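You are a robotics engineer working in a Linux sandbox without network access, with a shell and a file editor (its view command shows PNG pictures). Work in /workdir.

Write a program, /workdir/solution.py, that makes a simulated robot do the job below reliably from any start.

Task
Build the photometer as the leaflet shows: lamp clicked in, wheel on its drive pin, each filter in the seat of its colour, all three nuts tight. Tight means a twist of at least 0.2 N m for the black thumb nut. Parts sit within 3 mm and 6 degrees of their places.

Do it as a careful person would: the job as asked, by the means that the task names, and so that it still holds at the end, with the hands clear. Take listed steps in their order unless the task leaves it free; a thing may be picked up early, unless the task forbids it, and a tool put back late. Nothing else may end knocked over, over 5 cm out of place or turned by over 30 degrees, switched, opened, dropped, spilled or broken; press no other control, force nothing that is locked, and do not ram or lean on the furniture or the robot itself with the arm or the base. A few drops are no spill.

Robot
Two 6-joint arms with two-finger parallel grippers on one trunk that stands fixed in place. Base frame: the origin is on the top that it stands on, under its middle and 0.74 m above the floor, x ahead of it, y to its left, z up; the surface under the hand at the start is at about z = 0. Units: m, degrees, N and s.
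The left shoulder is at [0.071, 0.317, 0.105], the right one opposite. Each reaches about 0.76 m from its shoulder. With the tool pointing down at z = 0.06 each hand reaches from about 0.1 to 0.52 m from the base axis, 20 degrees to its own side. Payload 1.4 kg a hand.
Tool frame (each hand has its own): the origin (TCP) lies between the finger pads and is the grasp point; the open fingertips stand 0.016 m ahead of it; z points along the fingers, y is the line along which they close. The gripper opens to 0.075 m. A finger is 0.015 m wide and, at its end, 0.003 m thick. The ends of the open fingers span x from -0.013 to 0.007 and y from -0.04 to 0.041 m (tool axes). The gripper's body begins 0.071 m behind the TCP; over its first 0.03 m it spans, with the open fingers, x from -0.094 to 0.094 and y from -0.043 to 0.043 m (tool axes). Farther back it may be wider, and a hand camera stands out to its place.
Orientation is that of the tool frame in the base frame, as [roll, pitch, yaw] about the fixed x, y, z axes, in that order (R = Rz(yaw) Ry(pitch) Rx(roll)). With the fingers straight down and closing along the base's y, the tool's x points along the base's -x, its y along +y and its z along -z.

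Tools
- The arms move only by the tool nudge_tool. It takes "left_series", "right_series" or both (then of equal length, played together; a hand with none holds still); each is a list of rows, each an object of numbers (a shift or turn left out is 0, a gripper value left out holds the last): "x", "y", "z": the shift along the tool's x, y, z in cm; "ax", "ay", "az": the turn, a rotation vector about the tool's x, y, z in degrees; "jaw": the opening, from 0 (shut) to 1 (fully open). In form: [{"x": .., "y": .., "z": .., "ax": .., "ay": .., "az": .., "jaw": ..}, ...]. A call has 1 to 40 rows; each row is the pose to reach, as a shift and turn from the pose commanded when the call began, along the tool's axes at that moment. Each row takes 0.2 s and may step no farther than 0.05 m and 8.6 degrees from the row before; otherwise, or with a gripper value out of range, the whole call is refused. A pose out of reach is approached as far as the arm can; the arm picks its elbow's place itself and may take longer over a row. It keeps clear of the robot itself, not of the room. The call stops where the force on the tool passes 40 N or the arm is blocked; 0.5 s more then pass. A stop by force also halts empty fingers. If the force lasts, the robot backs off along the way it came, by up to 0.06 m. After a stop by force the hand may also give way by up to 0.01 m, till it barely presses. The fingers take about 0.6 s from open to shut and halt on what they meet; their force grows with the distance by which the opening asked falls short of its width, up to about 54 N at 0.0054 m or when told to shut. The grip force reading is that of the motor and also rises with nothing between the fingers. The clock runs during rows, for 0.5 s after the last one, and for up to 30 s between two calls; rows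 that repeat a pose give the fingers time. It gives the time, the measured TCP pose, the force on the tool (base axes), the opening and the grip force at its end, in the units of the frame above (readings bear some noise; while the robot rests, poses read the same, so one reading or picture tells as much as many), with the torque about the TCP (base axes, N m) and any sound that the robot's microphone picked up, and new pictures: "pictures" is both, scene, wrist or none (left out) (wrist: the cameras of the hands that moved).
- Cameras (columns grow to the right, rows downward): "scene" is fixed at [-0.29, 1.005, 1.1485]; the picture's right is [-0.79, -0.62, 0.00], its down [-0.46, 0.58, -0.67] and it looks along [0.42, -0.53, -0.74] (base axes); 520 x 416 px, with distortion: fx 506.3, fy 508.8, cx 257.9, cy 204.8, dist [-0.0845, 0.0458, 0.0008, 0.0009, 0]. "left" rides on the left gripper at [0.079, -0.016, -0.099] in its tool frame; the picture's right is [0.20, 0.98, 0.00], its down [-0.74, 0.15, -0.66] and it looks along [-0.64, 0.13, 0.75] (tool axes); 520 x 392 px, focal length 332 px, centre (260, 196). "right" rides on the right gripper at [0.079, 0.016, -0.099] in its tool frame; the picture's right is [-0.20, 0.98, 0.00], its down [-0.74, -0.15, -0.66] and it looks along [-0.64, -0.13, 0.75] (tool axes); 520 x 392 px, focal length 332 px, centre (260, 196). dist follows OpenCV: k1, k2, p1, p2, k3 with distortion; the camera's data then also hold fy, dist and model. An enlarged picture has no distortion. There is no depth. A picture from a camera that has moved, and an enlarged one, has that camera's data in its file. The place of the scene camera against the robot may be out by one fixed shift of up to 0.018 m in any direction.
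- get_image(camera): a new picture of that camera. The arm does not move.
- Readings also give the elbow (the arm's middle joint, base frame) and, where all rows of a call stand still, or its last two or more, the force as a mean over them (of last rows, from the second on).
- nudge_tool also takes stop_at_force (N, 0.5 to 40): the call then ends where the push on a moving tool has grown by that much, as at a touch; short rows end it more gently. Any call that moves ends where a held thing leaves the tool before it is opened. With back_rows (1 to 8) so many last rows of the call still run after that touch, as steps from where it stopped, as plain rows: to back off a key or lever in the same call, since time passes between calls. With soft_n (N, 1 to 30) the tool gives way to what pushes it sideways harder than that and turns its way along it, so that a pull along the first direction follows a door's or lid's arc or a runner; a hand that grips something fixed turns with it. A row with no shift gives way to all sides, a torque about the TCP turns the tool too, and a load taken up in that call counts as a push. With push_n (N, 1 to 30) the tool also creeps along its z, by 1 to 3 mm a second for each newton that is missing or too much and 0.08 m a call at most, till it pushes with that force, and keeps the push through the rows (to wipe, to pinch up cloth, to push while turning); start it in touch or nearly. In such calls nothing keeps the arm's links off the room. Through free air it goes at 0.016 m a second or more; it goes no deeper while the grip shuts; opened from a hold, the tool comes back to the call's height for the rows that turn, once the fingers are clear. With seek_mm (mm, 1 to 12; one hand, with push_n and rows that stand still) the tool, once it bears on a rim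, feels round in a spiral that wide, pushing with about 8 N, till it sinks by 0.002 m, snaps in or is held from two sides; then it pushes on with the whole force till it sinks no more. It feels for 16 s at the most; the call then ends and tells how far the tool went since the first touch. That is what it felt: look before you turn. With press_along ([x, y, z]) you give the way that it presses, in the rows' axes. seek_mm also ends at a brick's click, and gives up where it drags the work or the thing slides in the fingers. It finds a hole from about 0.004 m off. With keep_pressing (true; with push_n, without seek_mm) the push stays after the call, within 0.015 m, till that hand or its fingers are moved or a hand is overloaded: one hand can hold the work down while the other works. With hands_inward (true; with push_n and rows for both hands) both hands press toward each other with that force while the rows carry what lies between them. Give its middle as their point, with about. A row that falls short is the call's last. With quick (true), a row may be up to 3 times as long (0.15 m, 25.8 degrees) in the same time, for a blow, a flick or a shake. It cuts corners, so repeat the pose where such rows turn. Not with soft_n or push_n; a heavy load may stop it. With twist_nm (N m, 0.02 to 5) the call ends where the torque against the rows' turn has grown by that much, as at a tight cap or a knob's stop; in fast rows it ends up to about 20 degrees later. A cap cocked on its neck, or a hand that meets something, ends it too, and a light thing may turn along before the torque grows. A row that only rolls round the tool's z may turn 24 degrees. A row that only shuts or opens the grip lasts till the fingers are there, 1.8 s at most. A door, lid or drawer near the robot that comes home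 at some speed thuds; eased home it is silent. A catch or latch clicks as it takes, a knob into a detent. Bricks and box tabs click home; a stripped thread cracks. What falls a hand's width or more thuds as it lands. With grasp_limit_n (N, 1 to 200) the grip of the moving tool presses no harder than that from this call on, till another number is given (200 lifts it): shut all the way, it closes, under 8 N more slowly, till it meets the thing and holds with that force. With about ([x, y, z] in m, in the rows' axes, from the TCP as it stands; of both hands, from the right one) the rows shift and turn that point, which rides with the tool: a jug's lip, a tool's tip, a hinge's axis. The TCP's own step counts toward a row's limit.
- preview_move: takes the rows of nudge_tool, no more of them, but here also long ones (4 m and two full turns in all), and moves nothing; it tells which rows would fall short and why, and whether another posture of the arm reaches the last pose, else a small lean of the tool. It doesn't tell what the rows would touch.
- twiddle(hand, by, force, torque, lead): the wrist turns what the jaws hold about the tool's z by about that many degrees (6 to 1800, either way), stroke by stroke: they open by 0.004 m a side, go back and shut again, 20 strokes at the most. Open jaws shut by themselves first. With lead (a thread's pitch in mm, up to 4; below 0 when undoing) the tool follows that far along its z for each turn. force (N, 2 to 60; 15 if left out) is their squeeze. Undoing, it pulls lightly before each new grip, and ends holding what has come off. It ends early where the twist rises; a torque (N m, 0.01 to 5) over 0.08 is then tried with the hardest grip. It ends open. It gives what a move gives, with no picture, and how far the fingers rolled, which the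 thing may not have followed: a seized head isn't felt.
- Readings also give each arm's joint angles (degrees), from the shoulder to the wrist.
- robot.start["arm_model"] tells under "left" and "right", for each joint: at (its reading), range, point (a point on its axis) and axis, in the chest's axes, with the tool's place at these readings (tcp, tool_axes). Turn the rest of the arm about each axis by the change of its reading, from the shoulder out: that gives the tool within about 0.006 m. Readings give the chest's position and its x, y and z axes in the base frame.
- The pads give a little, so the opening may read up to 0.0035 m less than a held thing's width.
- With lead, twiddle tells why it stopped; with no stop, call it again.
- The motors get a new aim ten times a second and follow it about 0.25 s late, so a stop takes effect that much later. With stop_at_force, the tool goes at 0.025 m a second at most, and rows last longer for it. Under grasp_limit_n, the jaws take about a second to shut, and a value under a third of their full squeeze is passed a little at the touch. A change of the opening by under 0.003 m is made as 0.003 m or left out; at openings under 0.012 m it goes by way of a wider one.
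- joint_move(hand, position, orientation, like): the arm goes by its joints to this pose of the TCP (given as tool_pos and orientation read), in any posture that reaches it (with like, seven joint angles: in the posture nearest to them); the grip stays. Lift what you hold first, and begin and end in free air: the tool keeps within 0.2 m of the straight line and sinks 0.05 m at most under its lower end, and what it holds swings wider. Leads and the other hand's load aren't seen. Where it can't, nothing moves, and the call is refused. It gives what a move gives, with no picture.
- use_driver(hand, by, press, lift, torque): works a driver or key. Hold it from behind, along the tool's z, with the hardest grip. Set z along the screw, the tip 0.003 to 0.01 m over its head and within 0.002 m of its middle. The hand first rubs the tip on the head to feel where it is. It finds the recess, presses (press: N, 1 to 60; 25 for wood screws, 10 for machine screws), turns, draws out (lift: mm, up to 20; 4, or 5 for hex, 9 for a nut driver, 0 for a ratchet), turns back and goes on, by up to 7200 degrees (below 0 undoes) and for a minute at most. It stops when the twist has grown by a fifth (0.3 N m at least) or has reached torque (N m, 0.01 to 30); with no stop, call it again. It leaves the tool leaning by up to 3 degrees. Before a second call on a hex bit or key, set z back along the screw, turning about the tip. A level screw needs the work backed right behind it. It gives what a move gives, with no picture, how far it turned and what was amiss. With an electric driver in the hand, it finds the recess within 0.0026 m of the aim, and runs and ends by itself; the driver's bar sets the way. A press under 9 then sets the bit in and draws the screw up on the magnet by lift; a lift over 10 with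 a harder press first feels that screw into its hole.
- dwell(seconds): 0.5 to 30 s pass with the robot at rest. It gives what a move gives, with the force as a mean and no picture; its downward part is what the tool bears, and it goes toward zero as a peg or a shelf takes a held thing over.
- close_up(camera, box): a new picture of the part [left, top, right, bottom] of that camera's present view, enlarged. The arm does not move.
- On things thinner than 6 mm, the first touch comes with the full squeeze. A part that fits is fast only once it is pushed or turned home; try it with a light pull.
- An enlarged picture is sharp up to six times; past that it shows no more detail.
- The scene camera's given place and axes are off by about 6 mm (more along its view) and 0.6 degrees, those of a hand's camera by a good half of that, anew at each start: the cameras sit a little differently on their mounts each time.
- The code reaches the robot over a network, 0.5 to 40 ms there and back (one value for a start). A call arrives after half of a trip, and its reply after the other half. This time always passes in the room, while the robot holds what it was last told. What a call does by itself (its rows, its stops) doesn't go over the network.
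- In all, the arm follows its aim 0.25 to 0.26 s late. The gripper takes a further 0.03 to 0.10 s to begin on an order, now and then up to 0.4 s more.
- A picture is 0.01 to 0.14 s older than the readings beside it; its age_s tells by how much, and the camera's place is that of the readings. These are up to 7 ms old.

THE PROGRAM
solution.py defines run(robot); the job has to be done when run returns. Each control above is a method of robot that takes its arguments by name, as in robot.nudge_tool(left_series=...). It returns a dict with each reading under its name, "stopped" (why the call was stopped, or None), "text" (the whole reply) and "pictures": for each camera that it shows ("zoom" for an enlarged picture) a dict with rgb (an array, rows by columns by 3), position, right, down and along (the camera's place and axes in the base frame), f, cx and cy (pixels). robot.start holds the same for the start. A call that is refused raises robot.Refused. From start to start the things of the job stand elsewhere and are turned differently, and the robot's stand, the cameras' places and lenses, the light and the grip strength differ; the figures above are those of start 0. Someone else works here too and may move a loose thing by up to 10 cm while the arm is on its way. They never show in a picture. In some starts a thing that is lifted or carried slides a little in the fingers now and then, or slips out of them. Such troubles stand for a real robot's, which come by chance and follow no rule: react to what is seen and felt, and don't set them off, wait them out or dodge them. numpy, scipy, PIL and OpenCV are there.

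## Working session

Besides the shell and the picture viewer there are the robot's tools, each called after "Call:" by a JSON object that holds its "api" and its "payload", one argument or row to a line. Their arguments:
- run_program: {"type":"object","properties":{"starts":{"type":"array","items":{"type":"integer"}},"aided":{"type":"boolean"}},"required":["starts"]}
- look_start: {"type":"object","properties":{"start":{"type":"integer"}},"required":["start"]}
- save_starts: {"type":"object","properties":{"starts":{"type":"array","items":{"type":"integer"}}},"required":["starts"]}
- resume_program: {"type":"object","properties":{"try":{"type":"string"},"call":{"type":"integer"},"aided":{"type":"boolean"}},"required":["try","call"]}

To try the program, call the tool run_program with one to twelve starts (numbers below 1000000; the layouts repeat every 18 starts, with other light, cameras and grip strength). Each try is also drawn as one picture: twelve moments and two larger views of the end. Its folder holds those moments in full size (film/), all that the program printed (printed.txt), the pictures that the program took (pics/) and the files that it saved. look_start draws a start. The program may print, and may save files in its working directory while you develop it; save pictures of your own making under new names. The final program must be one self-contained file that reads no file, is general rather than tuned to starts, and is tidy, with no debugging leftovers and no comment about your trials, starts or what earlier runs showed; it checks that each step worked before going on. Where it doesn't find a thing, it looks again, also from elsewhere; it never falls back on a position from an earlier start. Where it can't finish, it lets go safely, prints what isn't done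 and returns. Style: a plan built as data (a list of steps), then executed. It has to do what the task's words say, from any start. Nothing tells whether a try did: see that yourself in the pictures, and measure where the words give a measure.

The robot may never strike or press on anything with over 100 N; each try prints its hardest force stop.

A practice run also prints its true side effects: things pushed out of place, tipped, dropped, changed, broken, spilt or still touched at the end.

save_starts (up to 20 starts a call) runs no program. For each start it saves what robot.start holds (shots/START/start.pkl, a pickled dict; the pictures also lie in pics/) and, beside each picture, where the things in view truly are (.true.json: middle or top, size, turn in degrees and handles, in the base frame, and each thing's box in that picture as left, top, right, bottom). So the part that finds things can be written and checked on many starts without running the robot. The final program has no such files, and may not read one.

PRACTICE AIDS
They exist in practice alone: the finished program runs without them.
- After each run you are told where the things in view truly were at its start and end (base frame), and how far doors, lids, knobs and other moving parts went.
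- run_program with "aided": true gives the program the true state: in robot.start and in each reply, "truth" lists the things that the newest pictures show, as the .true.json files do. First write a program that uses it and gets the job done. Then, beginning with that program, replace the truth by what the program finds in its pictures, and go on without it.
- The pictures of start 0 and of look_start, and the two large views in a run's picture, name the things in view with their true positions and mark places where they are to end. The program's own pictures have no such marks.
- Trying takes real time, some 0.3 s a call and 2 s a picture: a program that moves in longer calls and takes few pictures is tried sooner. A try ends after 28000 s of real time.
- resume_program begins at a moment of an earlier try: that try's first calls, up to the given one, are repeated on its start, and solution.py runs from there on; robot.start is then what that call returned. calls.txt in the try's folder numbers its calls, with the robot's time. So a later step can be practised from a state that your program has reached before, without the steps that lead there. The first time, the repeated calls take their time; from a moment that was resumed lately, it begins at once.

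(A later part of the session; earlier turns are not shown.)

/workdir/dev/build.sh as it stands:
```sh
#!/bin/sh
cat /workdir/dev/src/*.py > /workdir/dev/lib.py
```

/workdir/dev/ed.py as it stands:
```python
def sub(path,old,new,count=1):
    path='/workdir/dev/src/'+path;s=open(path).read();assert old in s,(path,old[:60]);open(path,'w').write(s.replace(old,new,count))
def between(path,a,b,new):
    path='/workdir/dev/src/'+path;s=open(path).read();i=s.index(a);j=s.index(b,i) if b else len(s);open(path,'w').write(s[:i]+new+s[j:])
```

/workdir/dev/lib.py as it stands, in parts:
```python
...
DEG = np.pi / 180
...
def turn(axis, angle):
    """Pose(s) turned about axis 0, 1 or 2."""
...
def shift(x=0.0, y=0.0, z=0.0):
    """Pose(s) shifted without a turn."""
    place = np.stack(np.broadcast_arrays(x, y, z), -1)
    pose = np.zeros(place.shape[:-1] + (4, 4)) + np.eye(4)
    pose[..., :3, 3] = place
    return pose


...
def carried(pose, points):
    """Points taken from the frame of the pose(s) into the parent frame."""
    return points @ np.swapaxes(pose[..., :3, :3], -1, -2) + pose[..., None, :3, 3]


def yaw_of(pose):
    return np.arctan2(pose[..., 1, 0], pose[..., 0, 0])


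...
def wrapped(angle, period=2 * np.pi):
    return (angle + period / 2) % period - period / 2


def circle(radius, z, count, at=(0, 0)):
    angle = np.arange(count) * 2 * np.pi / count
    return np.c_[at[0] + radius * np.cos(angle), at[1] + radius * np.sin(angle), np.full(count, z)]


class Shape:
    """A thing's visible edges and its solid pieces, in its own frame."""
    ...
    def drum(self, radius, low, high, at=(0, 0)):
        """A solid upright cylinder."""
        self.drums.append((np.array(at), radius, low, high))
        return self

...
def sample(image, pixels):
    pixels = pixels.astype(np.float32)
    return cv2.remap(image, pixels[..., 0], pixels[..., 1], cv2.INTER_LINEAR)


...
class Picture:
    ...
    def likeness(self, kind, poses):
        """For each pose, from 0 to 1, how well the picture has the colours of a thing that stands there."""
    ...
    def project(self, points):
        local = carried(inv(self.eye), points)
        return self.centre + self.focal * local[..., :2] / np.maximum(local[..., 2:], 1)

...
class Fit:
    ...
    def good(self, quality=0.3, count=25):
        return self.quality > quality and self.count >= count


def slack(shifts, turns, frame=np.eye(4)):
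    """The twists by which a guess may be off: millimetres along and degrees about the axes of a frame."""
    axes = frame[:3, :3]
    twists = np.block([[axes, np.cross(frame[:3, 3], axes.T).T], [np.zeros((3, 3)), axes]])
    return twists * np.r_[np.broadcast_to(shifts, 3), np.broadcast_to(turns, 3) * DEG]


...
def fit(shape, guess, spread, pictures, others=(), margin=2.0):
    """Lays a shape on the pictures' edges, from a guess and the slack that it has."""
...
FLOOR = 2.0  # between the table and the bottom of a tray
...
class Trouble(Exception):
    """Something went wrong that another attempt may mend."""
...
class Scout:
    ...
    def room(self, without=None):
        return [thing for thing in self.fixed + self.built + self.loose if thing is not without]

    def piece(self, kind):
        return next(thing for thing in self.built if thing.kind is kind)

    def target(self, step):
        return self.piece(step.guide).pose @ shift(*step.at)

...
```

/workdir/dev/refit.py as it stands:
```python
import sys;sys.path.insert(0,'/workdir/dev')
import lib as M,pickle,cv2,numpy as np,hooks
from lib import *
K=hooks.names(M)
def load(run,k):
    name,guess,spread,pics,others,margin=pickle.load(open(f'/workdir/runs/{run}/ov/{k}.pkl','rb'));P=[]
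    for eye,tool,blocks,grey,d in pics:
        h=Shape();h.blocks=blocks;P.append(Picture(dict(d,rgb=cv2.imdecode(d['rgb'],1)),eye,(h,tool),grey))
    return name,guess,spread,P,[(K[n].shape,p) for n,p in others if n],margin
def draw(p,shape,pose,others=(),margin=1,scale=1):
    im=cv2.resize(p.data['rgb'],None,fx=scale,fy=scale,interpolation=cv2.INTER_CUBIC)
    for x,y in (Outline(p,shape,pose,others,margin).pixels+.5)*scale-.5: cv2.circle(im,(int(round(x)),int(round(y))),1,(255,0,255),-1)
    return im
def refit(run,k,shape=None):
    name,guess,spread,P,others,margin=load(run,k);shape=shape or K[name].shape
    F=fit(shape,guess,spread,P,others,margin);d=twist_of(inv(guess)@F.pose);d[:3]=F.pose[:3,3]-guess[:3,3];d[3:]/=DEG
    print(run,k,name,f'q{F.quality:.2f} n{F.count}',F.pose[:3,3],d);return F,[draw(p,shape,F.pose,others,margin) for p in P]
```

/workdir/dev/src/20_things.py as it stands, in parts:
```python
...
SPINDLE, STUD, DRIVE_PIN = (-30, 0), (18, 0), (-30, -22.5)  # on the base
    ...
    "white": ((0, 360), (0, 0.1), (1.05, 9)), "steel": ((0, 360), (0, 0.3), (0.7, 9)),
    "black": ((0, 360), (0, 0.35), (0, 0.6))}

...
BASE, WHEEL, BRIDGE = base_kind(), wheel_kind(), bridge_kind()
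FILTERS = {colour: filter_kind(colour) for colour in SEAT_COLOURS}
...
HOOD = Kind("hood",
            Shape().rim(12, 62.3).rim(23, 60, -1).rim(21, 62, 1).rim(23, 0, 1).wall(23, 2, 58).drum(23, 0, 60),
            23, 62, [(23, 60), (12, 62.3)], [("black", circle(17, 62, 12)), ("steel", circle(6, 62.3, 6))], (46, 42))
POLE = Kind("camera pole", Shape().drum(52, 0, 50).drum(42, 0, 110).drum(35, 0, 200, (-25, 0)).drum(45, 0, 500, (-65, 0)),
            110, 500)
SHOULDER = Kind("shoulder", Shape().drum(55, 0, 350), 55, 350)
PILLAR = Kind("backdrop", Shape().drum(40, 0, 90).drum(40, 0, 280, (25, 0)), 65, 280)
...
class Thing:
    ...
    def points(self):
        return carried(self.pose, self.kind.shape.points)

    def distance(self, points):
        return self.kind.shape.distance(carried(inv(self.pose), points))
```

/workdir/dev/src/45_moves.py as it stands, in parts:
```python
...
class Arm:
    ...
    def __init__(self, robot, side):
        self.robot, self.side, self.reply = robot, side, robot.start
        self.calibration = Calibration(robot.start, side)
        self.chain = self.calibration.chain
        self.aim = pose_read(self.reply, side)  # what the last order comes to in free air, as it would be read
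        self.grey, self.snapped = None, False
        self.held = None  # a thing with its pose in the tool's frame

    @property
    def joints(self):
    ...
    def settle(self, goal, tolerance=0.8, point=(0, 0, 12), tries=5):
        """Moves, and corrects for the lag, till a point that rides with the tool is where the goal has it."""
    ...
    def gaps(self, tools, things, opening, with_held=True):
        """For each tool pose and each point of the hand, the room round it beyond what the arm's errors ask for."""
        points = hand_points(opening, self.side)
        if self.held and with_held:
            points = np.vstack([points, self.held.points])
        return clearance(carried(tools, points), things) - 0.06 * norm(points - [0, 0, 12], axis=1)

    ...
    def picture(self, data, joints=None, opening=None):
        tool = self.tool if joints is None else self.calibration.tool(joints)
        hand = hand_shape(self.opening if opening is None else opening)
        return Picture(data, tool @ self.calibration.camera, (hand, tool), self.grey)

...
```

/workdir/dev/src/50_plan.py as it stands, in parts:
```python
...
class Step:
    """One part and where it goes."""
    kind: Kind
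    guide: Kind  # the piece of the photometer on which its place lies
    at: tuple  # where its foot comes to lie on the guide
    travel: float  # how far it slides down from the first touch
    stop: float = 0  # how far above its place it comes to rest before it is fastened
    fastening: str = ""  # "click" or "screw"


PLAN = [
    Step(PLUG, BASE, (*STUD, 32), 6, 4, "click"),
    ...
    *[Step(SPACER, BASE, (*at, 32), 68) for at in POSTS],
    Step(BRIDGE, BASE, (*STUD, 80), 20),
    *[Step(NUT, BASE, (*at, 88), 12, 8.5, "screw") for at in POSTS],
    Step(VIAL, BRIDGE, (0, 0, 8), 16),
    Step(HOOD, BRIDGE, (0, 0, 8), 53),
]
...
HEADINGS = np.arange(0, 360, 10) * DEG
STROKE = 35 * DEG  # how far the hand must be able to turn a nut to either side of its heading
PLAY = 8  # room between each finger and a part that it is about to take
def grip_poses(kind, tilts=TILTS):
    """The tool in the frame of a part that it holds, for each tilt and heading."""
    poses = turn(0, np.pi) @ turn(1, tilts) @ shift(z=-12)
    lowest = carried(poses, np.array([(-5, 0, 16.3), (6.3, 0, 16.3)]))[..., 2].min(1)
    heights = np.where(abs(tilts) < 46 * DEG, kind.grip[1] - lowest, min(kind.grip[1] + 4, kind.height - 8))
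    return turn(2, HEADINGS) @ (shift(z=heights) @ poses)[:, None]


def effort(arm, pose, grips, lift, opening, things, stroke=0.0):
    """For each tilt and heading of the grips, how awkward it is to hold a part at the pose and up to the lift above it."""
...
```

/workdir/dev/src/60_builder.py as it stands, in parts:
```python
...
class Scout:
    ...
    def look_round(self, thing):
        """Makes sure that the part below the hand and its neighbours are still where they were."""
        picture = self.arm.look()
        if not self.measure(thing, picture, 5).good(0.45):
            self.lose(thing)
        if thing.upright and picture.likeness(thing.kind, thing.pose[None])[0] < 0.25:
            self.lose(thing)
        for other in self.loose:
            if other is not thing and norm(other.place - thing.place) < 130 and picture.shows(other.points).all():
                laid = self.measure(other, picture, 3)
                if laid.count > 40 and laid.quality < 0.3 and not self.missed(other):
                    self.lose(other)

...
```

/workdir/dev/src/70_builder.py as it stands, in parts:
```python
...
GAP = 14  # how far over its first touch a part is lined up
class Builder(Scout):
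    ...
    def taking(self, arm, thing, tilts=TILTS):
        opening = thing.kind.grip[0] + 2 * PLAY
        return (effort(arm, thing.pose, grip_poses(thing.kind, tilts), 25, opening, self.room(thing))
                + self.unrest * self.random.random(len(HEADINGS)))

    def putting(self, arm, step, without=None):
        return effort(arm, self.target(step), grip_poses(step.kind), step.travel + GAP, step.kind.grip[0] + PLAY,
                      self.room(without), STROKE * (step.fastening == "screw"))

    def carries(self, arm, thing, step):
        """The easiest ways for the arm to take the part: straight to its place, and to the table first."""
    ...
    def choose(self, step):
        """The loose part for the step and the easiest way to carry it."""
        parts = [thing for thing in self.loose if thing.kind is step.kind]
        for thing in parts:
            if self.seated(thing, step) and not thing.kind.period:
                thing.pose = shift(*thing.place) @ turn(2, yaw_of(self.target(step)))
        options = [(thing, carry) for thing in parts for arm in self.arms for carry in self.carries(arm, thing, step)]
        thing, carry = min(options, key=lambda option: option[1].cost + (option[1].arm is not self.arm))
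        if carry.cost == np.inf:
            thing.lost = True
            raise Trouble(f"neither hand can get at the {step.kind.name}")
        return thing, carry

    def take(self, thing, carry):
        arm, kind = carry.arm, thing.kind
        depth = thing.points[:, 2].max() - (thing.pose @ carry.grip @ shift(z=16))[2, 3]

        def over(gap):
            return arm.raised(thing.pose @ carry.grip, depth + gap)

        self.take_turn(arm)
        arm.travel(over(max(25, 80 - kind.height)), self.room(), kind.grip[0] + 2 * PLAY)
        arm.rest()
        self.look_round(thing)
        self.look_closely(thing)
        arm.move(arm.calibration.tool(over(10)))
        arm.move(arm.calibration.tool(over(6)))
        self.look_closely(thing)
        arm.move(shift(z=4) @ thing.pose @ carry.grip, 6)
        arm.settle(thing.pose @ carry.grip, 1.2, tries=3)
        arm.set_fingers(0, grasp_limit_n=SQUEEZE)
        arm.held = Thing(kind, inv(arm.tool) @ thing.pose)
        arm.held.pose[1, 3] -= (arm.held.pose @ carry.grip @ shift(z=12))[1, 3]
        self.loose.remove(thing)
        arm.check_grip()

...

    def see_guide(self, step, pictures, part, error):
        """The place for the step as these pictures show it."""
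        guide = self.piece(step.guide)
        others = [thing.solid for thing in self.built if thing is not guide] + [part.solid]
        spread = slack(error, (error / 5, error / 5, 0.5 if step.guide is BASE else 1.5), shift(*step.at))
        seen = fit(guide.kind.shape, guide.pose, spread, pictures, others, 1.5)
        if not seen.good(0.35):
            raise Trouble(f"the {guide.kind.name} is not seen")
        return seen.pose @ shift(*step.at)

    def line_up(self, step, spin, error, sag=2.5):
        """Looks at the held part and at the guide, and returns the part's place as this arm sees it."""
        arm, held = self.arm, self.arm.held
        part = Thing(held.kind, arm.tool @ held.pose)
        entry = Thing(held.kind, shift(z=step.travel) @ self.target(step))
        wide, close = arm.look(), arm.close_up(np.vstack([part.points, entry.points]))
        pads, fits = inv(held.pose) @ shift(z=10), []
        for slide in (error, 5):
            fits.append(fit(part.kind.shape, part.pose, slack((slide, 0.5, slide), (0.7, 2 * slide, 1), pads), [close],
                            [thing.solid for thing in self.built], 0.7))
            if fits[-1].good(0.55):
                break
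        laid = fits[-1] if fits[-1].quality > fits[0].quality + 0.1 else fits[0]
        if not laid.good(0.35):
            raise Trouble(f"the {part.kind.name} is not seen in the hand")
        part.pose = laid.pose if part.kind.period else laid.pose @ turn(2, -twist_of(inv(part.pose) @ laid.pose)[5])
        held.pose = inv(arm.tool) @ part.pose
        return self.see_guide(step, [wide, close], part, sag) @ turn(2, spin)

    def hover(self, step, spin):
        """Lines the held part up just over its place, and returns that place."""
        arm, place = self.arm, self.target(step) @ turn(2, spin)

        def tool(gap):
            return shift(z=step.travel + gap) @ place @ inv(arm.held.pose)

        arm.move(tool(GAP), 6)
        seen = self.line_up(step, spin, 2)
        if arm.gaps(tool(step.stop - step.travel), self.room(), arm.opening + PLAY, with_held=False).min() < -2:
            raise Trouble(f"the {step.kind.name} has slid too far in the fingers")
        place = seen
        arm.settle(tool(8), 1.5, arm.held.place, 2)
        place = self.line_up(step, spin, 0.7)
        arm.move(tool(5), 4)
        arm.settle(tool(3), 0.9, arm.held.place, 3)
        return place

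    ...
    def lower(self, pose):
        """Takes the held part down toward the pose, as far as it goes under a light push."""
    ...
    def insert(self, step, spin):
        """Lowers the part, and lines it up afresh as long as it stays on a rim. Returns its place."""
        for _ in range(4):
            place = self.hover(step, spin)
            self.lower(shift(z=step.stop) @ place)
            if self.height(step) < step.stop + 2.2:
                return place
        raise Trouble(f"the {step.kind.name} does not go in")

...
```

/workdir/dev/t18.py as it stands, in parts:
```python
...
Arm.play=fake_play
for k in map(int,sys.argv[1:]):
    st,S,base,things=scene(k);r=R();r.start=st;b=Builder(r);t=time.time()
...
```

```bash
cd /workdir/dev; cat > e1.py <<'E'
from ed import *
# joined shapes
sub('20_things.py','''    def distance(self, points):
        return self.kind.shape.distance(carried(inv(self.pose), points))
''','''    def distance(self, points):
        return self.kind.shape.distance(carried(inv(self.pose), points))


def joined(things, frame):
    """One shape for all these upright things, in the given frame."""
    whole = Shape()
    for thing in things:
        shape, pose = thing.kind.shape, inv(frame) @ thing.pose
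        spin, side, rise = pose[:2, :2], pose[:2, 3], pose[2, 3]
        whole.edges = np.concatenate([whole.edges, shape.edges @ pose[:3, :3].T + np.outer([1, 0, 0], pose[:3, 3])])
        whole.walls += [(spin @ at + side, radius, heights + rise) for at, radius, heights in shape.walls]
        whole.drums += [(spin @ at + side, radius, low + rise, high + rise) for at, radius, low, high in shape.drums]
        whole.blocks += [planes @ inv(pose) for planes in shape.blocks]
    return whole
''')
between('70_builder.py','    def see_guide','    def line_up','''    def see_guide(self, step, pictures, part, error):
        """The place for the step as these pictures show it: by its guide, or else by all that is built."""
        guide = self.piece(step.guide)
        spread = slack(error, (error / 5, error / 5, 0.5 if step.guide is BASE else 1.5), shift(*step.at))
        for group, count in (([guide], 60), (self.built, 40)):
            others = [thing.solid for thing in self.built + [part] if thing not in group]
            seen = fit(joined(group, guide.pose), guide.pose, spread, pictures, others, 1.5)
            if seen.good(0.45, count):
                if step.guide is WHEEL:
                    self.turn_wheel(yaw_of(inv(guide.pose) @ seen.pose) / 2)
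                return seen.pose @ shift(*step.at)
        raise Trouble(f"the {guide.kind.name} is not seen")

    def turn_wheel(self, angle):
        """Notes that the wheel has turned, with its filters, in the play that its drive pin leaves."""
        wheel = self.piece(WHEEL).pose
        for thing in self.built:
            if thing.kind in (WHEEL, *FILTERS.values()):
                thing.pose = wheel @ turn(2, angle) @ inv(wheel) @ thing.pose

''')
sub('50_plan.py','''    fastening: str = ""  # "click" or "screw"
''','''    fastening: str = ""  # "click" or "screw"
    ledges: tuple = ()  # heights above its place at which it may catch on the way down
    askew: float = 90 * DEG  # how far off its length the fingers may close, for the camera to see both its ends
''')
sub('50_plan.py','Step(BRIDGE, BASE, (*STUD, 80), 20)','Step(BRIDGE, BASE, (*STUD, 80), 20, askew=25 * DEG)')
sub('50_plan.py','Step(HOOD, BRIDGE, (0, 0, 8), 53)','Step(HOOD, BRIDGE, (0, 0, 8), 53, ledges=(16,))')
sub('70_builder.py','''        return effort(arm, self.target(step), grip_poses(step.kind), step.travel + GAP, step.kind.grip[0] + PLAY,
                      self.room(without), STROKE * (step.fastening == "screw"))
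''','''        cost = effort(arm, self.target(step), grip_poses(step.kind), step.travel + GAP, step.kind.grip[0] + PLAY,
                      self.room(without), STROKE * (step.fastening == "screw"))
        return np.where(abs(wrapped(HEADINGS, np.pi)) < step.askew + DEG, cost, np.inf)
''')
sub('70_builder.py','''    def hover(self, step, spin):
        """Lines the held part up just over its place, and returns that place."""''','''    def hover(self, step, spin, rim):
        """Lines the held part up just over a rim at that height above its place, and returns that place."""''')
sub('70_builder.py','shift(z=step.travel + gap) @ place','shift(z=rim + gap) @ place')
sub('70_builder.py','tool(step.stop - step.travel)','tool(step.stop - rim)')
sub('70_builder.py','''        for _ in range(4):
            place = self.hover(step, spin)
            self.lower(shift(z=step.stop) @ place)
            if self.height(step) < step.stop + 2.2:
                return place
''','''        height = step.travel
        for _ in range(5):
            place = self.hover(step, spin, min((z for z in step.ledges if z > height - 3), default=step.travel))
            self.lower(shift(z=step.stop) @ place)
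            height = self.height(step)
            if height < step.stop + 2.2:
                return place
''')
sub('70_builder.py','''        return (effort(arm, thing.pose, grip_poses(thing.kind, tilts), 25, opening, self.room(thing))
''','''        pose = shift(z=max(0, FLOOR - thing.points[:, 2].min())) @ thing.pose
        return (effort(arm, pose, grip_poses(thing.kind, tilts), 25, opening, self.room(thing))
''')
E
python3 e1.py && sh build.sh; cat t10.py | head -30; export OMP_NUM_THREADS=1; (python3 t18.py 0 1 2 3 4 5 6 7 8 > /tmp/a.txt 2>&1 &  python3 t18.py 9 10 11 12 13 14 15 16 17 > /tmp/b.txt 2>&1; wait); cat /tmp/a.txt /tmp/b.txt | cut -c1-420
```

```text
from t1 import *
CAL=pickle.load(open('survcal.pkl','rb'))
BY=[200,-100,50,200,0,-100,250,0,-300,-100,-200,200,-100,300,-100,0,200,200]
KN={'brass lamp plug':PLUG,'white lamp diffuser':DIFFUSER,'spacer tube':SPACER,'blue vial bridge':BRIDGE,'black thumb nut':NUT,'filter wheel':WHEEL,'brown standard vial':VIAL,'black sensor hood':HOOD,**{c+' colour filter':k for c,k in FILTERS.items()}}
def scene(k):
    st,S,T=load(k);base,err=CAL[k];C={h:Calibration(st,h) for h in err}
    for h in C: C[h].set(err[h])
    for s in S:
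        c=C[s['h']];s['q']=c.chain.joints(pose_read(s['o'],s['h']));tool=c.tool(s['q']);s['pic']=Picture(s['pics'][0],tool@c.camera,(hand_shape(75),tool));s['ok']=len(c.base_views)
    G=base@inv(shift(285 if k in(6,7) else 335,BY[k])@turn(2,-90*DEG))
    things=[(KN[t['name']],G@shift(1000*t['centre'][0],1000*t['centre'][1],1000*t['foot_top_z'][0])@turn(2,t['yaw']*DEG)) for t in T if t['name'] in KN]
    return st,S,base,things
if __name__=='__main__':
  D=[]
  for k in range(18):
    st,S,base,things=scene(k)
    for s in S:
        pic=s['pic'];rgb=pic.rgb[:280:4,::4].reshape(-1,3)
        for kind,W in things+[(BASE,base)]:
            if not pic.shows(carried(W,np.array([[0,0,kind.height/2.]])),margin=15)[0]: continue
            F=fit(kind.shape,W,slack((6,6,1),(.3,.3,3)),[pic])
            if not F.good(.45,30): continue
            for name,P in kind.patches:
                P=carried(F.pose,P);P=P[pic.shows(P,[(kind.shape,F.pose@shift(0,0,-1.5))])]
                if len(P)>2: D.append(dict(k=k,h=s['h'],kind=kind.name,name=name,c=np.median(sample(pic.rgb,pic.project(P)[None])[0],0),d=norm(pic.eye[:3,3]-W[:3,3]),q=F.quality,off=norm(F.pose[:2,3]-W[:2,3])))
    for h in('left','right'):
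        A=np.vstack([s['pic'].rgb[:250:4,::4].reshape(-1,3) for s in S if s['h']==h]);sat=(A.max(1)-A.min(1))/A.max(1);A=A[(sat<.3)&(A.mean(1)>70)&(A.max(1)<240)]
        g=np.median(A/A.mean(1,keepdims=True),0)*np.median(A.mean(1))
        for d in D:
            if d['k']==k and d['h']==h: d['g']=g
 0 wall26:575 lam:l-0z49 dif:l-0z48 whe:l5z61 thu:l-0z55 red:l-0z41 ora:l10z34 yel:l-0z24 gre:l-5z31 tea:l5z33 blu:l5z44 pur:l5z37 whi:l-0z45 spa:l15z26 spa:l20z38 bri:r35z50 thu:l5z34 thu:l-0z25 via:l30z25 hoo:l15z25 41s
 1 wall35:560 lam:r-5z41 dif:r-10z44 whe:l15z70 thu:r-0z52 red:r-0z87 ora:r15z50 yel:l-10z24 gre:l10z68 tea:l10z32 blu:l-5z32 pur:l-5z58 whi:l15z69 spa:r15z41 spa:r10z36 bri:r10z77 thu:r10z25 thu:r5z25 via:r10z26 hoo:r20z78 55s
 2 wall27:545 lam:l-5z49 dif:r-10z44 whe:l5z56 thu:l20z53 red:l5z78 ora:l-0z28 yel:l-0z24 gre:l-5z44 tea:l5z35 blu:l-0z34 pur:l5z32 whi:l10z66 spa:r25z46 spa:r15z34 bri:r-10z26 thu:r20z26 thu:r10z25 via:r20z91 hoo:l20z25 46s
 3 wall21:560 lam:l-5z40 dif:l-5z49 whe:l5z65 thu:l5z43 red:l-0z52 ora:l10z33 yel:l-0z25 gre:l-5z37 tea:l5z32 blu:l5z50 pur:l5z37 whi:l-0z54 spa:l10z25 spa:l10z31 bri:l30z25 thu:l10z25 thu:l5z25 via:l40z25 hoo:l25z25 42s
 4 wall22:580 lam:r-5z45 dif:r-10z46 whe:l10z58 thu:r10z47 red:l10z71 ora:l-0z36 yel:l-5z24 gre:l-10z49 tea:l5z32 blu:l-5z33 pur:l5z50 whi:l10z68 spa:r-15z25 spa:r10z34 bri:r20z69 thu:r15z25 thu:r5z26 via:r15z44 hoo:l25z25 41s
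 5 wall37:570 lam:r-5z47 dif:r-5z34 whe:r20z101 thu:r-0z32 red:r5z78 ora:r10z45 yel:r20z34 gre:r5z38 tea:l-5z25 blu:l-5z28 pur:l-5z25 whi:r10z47 spa:r15z36 spa:r10z29 bri:r10z60 thu:r10z25 thu:r5z25 via:r15z25 hoo:l35z25 53s
 6 wall32:505 lam:l-5z49 dif:l-0z32 whe:l5z68 thu:l-5z55 red:l-0z56 ora:l10z35 yel:l-5z24 gre:l-5z30 tea:l-5z24 blu:l5z29 pur:l5z28 whi:l-0z58 spa:l15z50 spa:l10z25 bri:l20z114 thu:l5z32 thu:l-0z29 via:l10z53 hoo:l15z41 48s
 7 wall33:520 lam:r-10z45 dif:r-10z47 whe:l5z50 thu:r10z49 red:l5z74 ora:l-0z35 yel:l-5z24 gre:l-10z38 tea:l5z31 blu:l-5z54 pur:l-5!!no way is clear whi:l-0z65 spa:r15z26 spa:r10z44 bri:r15z104 thu:r10z30 thu:r5z31 via:r15z89 hoo:l20z25 51s
 8 wall26:535 lam:r-5z49 dif:r-5z49 whe:r5z88 thu:r-5z55 red:r-0z66 ora:r10z35 yel:r-0z26 gre:r-5z35 tea:r-5z35 blu:r5z44 pur:r5z35 whi:r10z40 spa:r10z42 spa:r10z33 bri:r-0z53 thu:r5z31 thu:r5z29 via:r-30z25 hoo:r20z28 38s
 9 wall23:545 lam:r-5z48 dif:r-5z45 whe:l-10z39L6 thu:r5z46 red:r-5z86L6 ora:r20z45 yel:l-15z24 gre:l-10z53 tea:l10z34 blu:l-5z30 pur:l-5z47 whi:l15z67 spa:r15z25 spa:r10z32 bri:r10z53 thu:r10z25 thu:r5z26 via:r-10z25 hoo:l35z25 39s
10 wall27:565 lam:r-5z48 dif:r-5z49 whe:r-10z70 thu:r-0z58 red:r-0z61 ora:r10z52 yel:r-0z35 gre:r-0z47 tea:r-0z25 blu:r5z48 pur:r5z33 whi:r10z62 spa:r10z26 spa:r10z42 bri:r-10z52 thu:r5z25 thu:r5z42 via:r10z25 hoo:r40z25 46s
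11 wall25:565 lam:l-0z49 dif:l-10z44 whe:l5z59 thu:l-0z47 red:l-0z42 ora:l10z35 yel:l-0z24 gre:l-5z35 tea:l5z29 blu:l5z42 pur:l5z34 whi:l-0z64 spa:l10z25 spa:l10z49 bri:l10z92 thu:l5z25 thu:l-0z34 via:r40z25 hoo:l20z25 48s
12 wall31:525 lam:r-5z49 dif:r-5z49 whe:l15z52 thu:r-0z48 red:r-5z85L6 ora:r20z36 yel:l-10z24 gre:l-10z46 tea:l10z34 blu:l-5z60 pur:l-5z43 whi:l15z66 spa:r15z25 spa:r10z45 bri:r20z25 thu:r10z25 thu:r5z36 via:r10z25 hoo:l35z25 48s
13 wall18:555 lam:l-0z44 dif:l-10z48 whe:l35@420,-40:l-5z74 thu:l-0z47 red:l-0z77 ora:l10z35 yel:l-0z26 gre:l-5z43 tea:l-5z35 blu:l5z59 pur:l5z46 whi:l10z56 spa:l10z25 spa:l10z31 bri:l20z118 thu:l5z25 thu:l5z30 via:r-5@390,-100:l20z25 hoo:l15z74 60s
14 wall29:545 lam:r-5z48 dif:r-5z47 whe:l15z101 thu:r-0z38 red:r-5z93L6 ora:r15z50 yel:l-15z24 gre:l-5z45 tea:l10z35 blu:l-5z35 pur:l-5z58 whi:l15z72 spa:r15z25 spa:r10z34 bri:r-5z74 thu:r10z25 thu:r5z26 via:r15z25 hoo:l-35!!no way is clear 45s
15 wall26:570 lam:r-5z42 dif:r-10z43 whe:l10z39 thu:r10z42 red:l10z69 ora:l10z32 yel:l-5z27 gre:l-10z35 tea:l5z31 blu:l-5z32 pur:l5z46 whi:l10z61 spa:r-20z25L8 spa:r10z25 bri:r15z26 thu:r15z25 thu:r5z27 via:r15z36 hoo:l25z108 38s
16 wall23:565 lam:l-5z49 dif:l-5z49 whe:l5z97 thu:l-5z48 red:l-0z48 ora:l10z35 yel:l-0z24 gre:l-5z35 tea:l5z29 blu:l5z50 pur:l5z35 whi:l-0z60 spa:l15z26 spa:l10z39 bri:l-0z96 thu:l10z25 thu:l5z32 via:l10z46 hoo:l20z104 39s
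17 wall25:530 lam:l-5z49 dif:l-5z47 whe:l5z76 thu:l-5z49 red:l-0z53 ora:l10z35 yel:l-0z24 gre:l-5z35 tea:l5z34 blu:l5z51 pur:l5z41 whi:l-0z64 spa:l15z26 spa:l-15z25 bri:l-15z52 thu:l10z25 thu:l15z25 via:l-10z123L14 hoo:l15z25 37s
```

```bash
cd /workdir/dev; export OMP_NUM_THREADS=1; sed 's/line+=f.!!{e}.;/line+=f"!!{e}";dbg(b);/' t18.py | sed 's/^for k in map/def dbg(b):\n    tb=sys.exc_info()[2]\n    while tb.tb_next: tb=tb.tb_next\n    L=tb.tb_frame.f_locals;a=b.arm;T=a.calibration.tool(L["joints"]);print("start",L["start"][:3,3],"goal",L["goal"][:3,3]);print("lack",L["lacking"].round());print("lift",L["lifts"].round());print("z",(T@a.held.pose)[:,2,3].round());print("room",(joint_room(L["joints"])\/DEG).round())\n    for t in L["things"]:\n        g=a.gaps(T,[t],a.opening).min(1)\n        if g.min()<12 and g.min()<a.gaps(T,[],a.opening).min(): print(t.kind.name,t.place,g.min(),g.argmin())\nfor k in map/' > t18d.py; (python3 t18d.py 7 > /tmp/a.txt 2>&1 & python3 t18d.py 14 > /tmp/b.txt 2>&1; wait); cat /tmp/a.txt /tmp/b.txt | cut -c1-300
```

```text
start [172.57 246.78   4.  ] goal [238.75  33.44  79.  ]
lack [-10. -10. -10. -10. -10. -10. -10. -10. -10. -10. -10. -10. -10.  -8.  -2.  -2.  -1.  -2.  -0.  -0.  -1.  -3.  -3.  -1.  -3.  -2.  -2.  -2.  -2.  -2.  -2.  -2.  -1.
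  -1.]
lift [ 20.  20.  16.  13.  10.   7.   3.   0.  -3.  -6.  -9. -12. -15. -18. -17. -19. -19. -20. -19. -19. -12.  -6.   2.   9.  15.  23.  21.  19.  18.  16.  15.  14.   4.
   4.]
z [24. 24. 24. 24. 24. 24. 24. 24. 24. 24. 24. 24. 24. 24. 28. 29. 31. 33. 36. 38. 47. 55. 65. 74. 81. 91. 91. 91. 91. 91. 91. 91. 83. 83.]
room [24. 24. 24. 25. 25. 25. 25. 26. 26. 26. 26. 27. 27. 27. 26. 26. 26. 26. 26. 25. 23. 22. 20. 18. 17. 15. 15. 15. 16. 16. 16. 16. 15. 15.]
shoulder [ 59.8 300.1   0. ] -3.479052319173114 7
 7 wall33:520 lam:r-10z45 dif:r-10z47 whe:l5z50 thu:r10z49 red:l5z74 ora:l-0z35 yel:l-5z24 gre:l-10z38 tea:l5z31 blu:l-5z54 pur:l-5!!no way is clear whi:l-0z65 spa:r15z26 spa:r10z44 bri:r15z104 thu:r10z30 thu:r5z31 via:r15z89 hoo:l20z25 58s
Traceback (most recent call last):
  File "/workdir/dev/t18d.py", line 32, in <module>
    a.travel(a.raised(th.pose@c.grip,60),b.room(),step.kind.grip[0]+16)
    ~~~~~~~~^^^^^^^^^^^^^^^^^^^^^^^^^^^^^^^^^^^^^^^^^^^^^^^^^^^^^^^^^^^
  File "/workdir/dev/lib.py", line 1000, in travel
    raise Trouble("no way is clear")
lib.Trouble: no way is clear

During handling of the above exception, another exception occurred:

Traceback (most recent call last):
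  File "/workdir/dev/t18d.py", line 40, in <module>
    line+=f"!!{e}";dbg(b);b.arm.held=None;b.built.append(Thing(step.kind,b.target(step)));b.arm.play([b.arm.posture(*PARKED)])
                   ~~~^^^
  File "/workdir/dev/t18d.py", line 13, in dbg
    L=tb.tb_frame.f_locals;a=b.arm;T=a.calibration.tool(L["joints"]);print("start",L["start"][:3,3],"goal",L["goal"][:3,3]);print("lack",L["lacking"].round());print("lift",L["lifts"].round());print("z",(T@a.held.pose)[:,2,3].round());print("room",(joint_room(L["joints"])/DEG).round())
                                                        ~^^^^^^^^^^
KeyError: "local variable ''joints'' is not defined"
```

```bash
cd /workdir/dev; export OMP_NUM_THREADS=1; sed 's/line+=f.!!{e}.;/line+=f"!!{e}";dbg(b);/' t18.py | sed 's/^for k in map/def dbg(b):\n    tb=sys.exc_info()[2]\n    while tb.tb_next: tb=tb.tb_next\n    L=tb.tb_frame.f_locals;a=b.arm;print(L["tools"][:,:3,3],np.array(L["ends"])\/DEG,L["wanted"],[w[0] for w in L["ways"]]);T=a.calibration.tool(np.array(L["dense"]))\n    for t in L["things"]:\n        g=a.gaps(T,[t],a.opening).min(1)\n        if g.min()<12 and g.min()<a.gaps(T,[],a.opening).min(): print(t.kind.name,t.place,g.min(),g.argmin(),len(g),T[g.argmin(),:3,3])\nfor k in map/' > t18d.py; python3 t18d.py 14 2>&1 | cut -c1-300
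```

```text
[[287.03 506.4  322.47]
 [194.68 316.87 118.22]] [[  50.    -10.     75.     85.     -0.   -110.  ]
 [ -33.73   -6.13  126.61   86.8   -22.83   36.95]] 15 [np.float64(-4.589921286359914), np.float64(-53.43215797767405), np.float64(-45.21599178663982), np.float64(-42.83150757643988), np.float64(-40.782940406408095), np.float64(-40.782940406408095), np.float64(-40.782940406408095)]
shoulder [ 59.9 300.    0. ] -40.782940406408095 95 102 [207.6  301.2  166.93]
14 wall29:545 lam:r-5z48 dif:r-5z47 whe:l15z101 thu:r-0z38 red:r-5z93L6 ora:r15z50 yel:l-15z24 gre:l-5z45 tea:l10z35 blu:l-5z35 pur:l-5z58 whi:l15z72 spa:r15z25 spa:r10z34 bri:r-5z74 thu:r10z25 thu:r5z26 via:r15z25 hoo:l-35!!no way is clear 46s
```

```bash
cd /workdir/dev; export OMP_NUM_THREADS=1; cat > x2.py <<'E'
from refit import *
import re,glob
for run in('024_start22','024_start27','024_start31'):
    ks=[int(m) for m in re.findall(r'fit(\d+) measure hood',open(f'../runs/{run}/log.txt').read())]
    for k in ks[::3][:7]:
        name,guess,spread,P,others,margin=load(run,k);p=P[0];F=fit(HOOD.shape,guess,spread,P,others,margin)
        print(run,k,round(float(p.likeness(HOOD,F.pose[None])[0]),2),[[round(float(np.median(sample(c,p.project(carried(F.pose,pts))[None]))),2) for c in p.hsv] for _,pts in HOOD.patches])
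E
python3 x2.py
```

```text
024_start22 118 0.93 [[20.58, 0.07, 0.62], [208.8, 0.1, 1.94]]
024_start22 322 0.94 [[22.76, 0.06, 0.56], [206.66, 0.09, 1.93]]
024_start27 293 0.25 [[211.63, 0.23, 0.27], [209.22, 0.45, 0.94]]
024_start27 296 0.94 [[270.53, 0.02, 0.4], [219.54, 0.09, 1.27]]
024_start27 301 0.16 [[215.6, 0.23, 0.22], [208.93, 0.51, 0.85]]
024_start31 382 0.93 [[20.38, 0.06, 0.58], [199.03, 0.07, 1.99]]
024_start31 391 0.94 [[240.5, 0.03, 0.36], [228.9, 0.04, 1.31]]
024_start31 400 0.18 [[216.4, 0.17, 0.26], [208.86, 0.5, 0.88]]
024_start31 403 0.29 [[216.26, 0.24, 0.22], [208.78, 0.48, 0.87]]
024_start31 412 0.94 [[114.51, 0.04, 0.5], [109.49, 0.02, 1.75]]
024_start31 421 0.94 [[209.63, 0.03, 0.46], [258.12, 0.01, 1.63]]
024_start31 430 0.28 [[216.03, 0.17, 0.32], [209.6, 0.45, 1.07]]
```

```bash
cd /workdir/dev; cat > e2.py <<'E'
from ed import *
sub('20_things.py','''    "black": ((0, 360), (0, 0.35), (0, 0.6))}''','''    "black": ((0, 360), (0, 0.35), (0, 0.6)), "mirror": ((0, 360), (0, 0.55), (0.7, 9))}''')
sub('20_things.py','("steel", circle(6, 62.3, 6))','("mirror", circle(6, 62.3, 6))')
sub('20_things.py','Shape().drum(55, 0, 350), 55, 350)','Shape().drum(55, 0, 140), 55, 140)')
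sub('60_builder.py','if thing.upright and picture.likeness','if thing.kind in FILTERS.values() and thing.upright and picture.likeness')
sub('45_moves.py','''        self.held = None  # a thing with its pose in the tool's frame
''','''        self.held = None  # a thing with its pose in the tool's frame
        self.caution = 1.0  # the share of the usual margins that it keeps
''')
sub('45_moves.py','- 0.06 * norm(points - [0, 0, 12], axis=1)','- 0.06 * self.caution * norm(points - [0, 0, 12], axis=1)')
sub('70_builder.py','opening = thing.kind.grip[0] + 2 * PLAY','opening = thing.kind.grip[0] + 2 * PLAY * arm.caution')
sub('70_builder.py','self.room(), kind.grip[0] + 2 * PLAY)','self.room(), kind.grip[0] + 2 * PLAY * arm.caution)')
between('70_builder.py','        options = [(thing, carry)','    def take(','''        for caution in (1.0, 0.65, 0.35):
            for arm in self.arms:
                arm.caution = caution
            options = [(thing, carry) for thing in parts for arm in self.arms for carry in self.carries(arm, thing, step)]
            thing, carry = min(options, key=lambda option: option[1].cost + (option[1].arm is not self.arm))
            if carry.cost < np.inf:
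                return thing, carry
        thing.lost = True
        raise Trouble(f"neither hand can get at the {step.kind.name}")

''')
sub('70_builder.py','''        arm.settle(thing.pose @ carry.grip, 1.2, tries=3)
''','''        if arm.settle(thing.pose @ carry.grip, 1.2, tries=3) > 4:
            raise Trouble(f"the fingers do not get round the {kind.name}")
''')
E
python3 e2.py && sh build.sh; export OMP_NUM_THREADS=1; (python3 t18.py 7 > /tmp/a.txt 2>&1 & python3 t18.py 14 > /tmp/b.txt 2>&1; wait); cat /tmp/a.txt /tmp/b.txt | cut -c1-300; cp drive_solution.py ../solution.py; cat ../solution.py
```

```text
 7 wall33:520 lam:r-10z45 dif:r-10z47 whe:l5z50 thu:r10z49 red:l5z74 ora:l-0z35 yel:l-5z24 gre:l-10z38 tea:l5z31 blu:l-5z54 pur:l-5z44 whi:l-0z65 spa:r15z26 spa:r10z44 bri:r15z104 thu:r10z30 thu:r5z31 via:r15z89 hoo:l20z25 60s
14 wall29:545 lam:r-5z48 dif:r-5z47 whe:l15z101 thu:r-0z38 red:r-5z93L6 ora:r15z50 yel:l-15z24 gre:l-5z45 tea:l10z35 blu:l-5z35 pur:l-5z58 whi:l15z72 spa:r15z25 spa:r10z34 bri:r-5z74 thu:r10z25 thu:r5z26 via:r15z25 hoo:l-35z44 52s
import sys; sys.path.insert(0,'/workdir/dev')
import lib as M,hooks
def run(robot): hooks.drive(robot,M)
```

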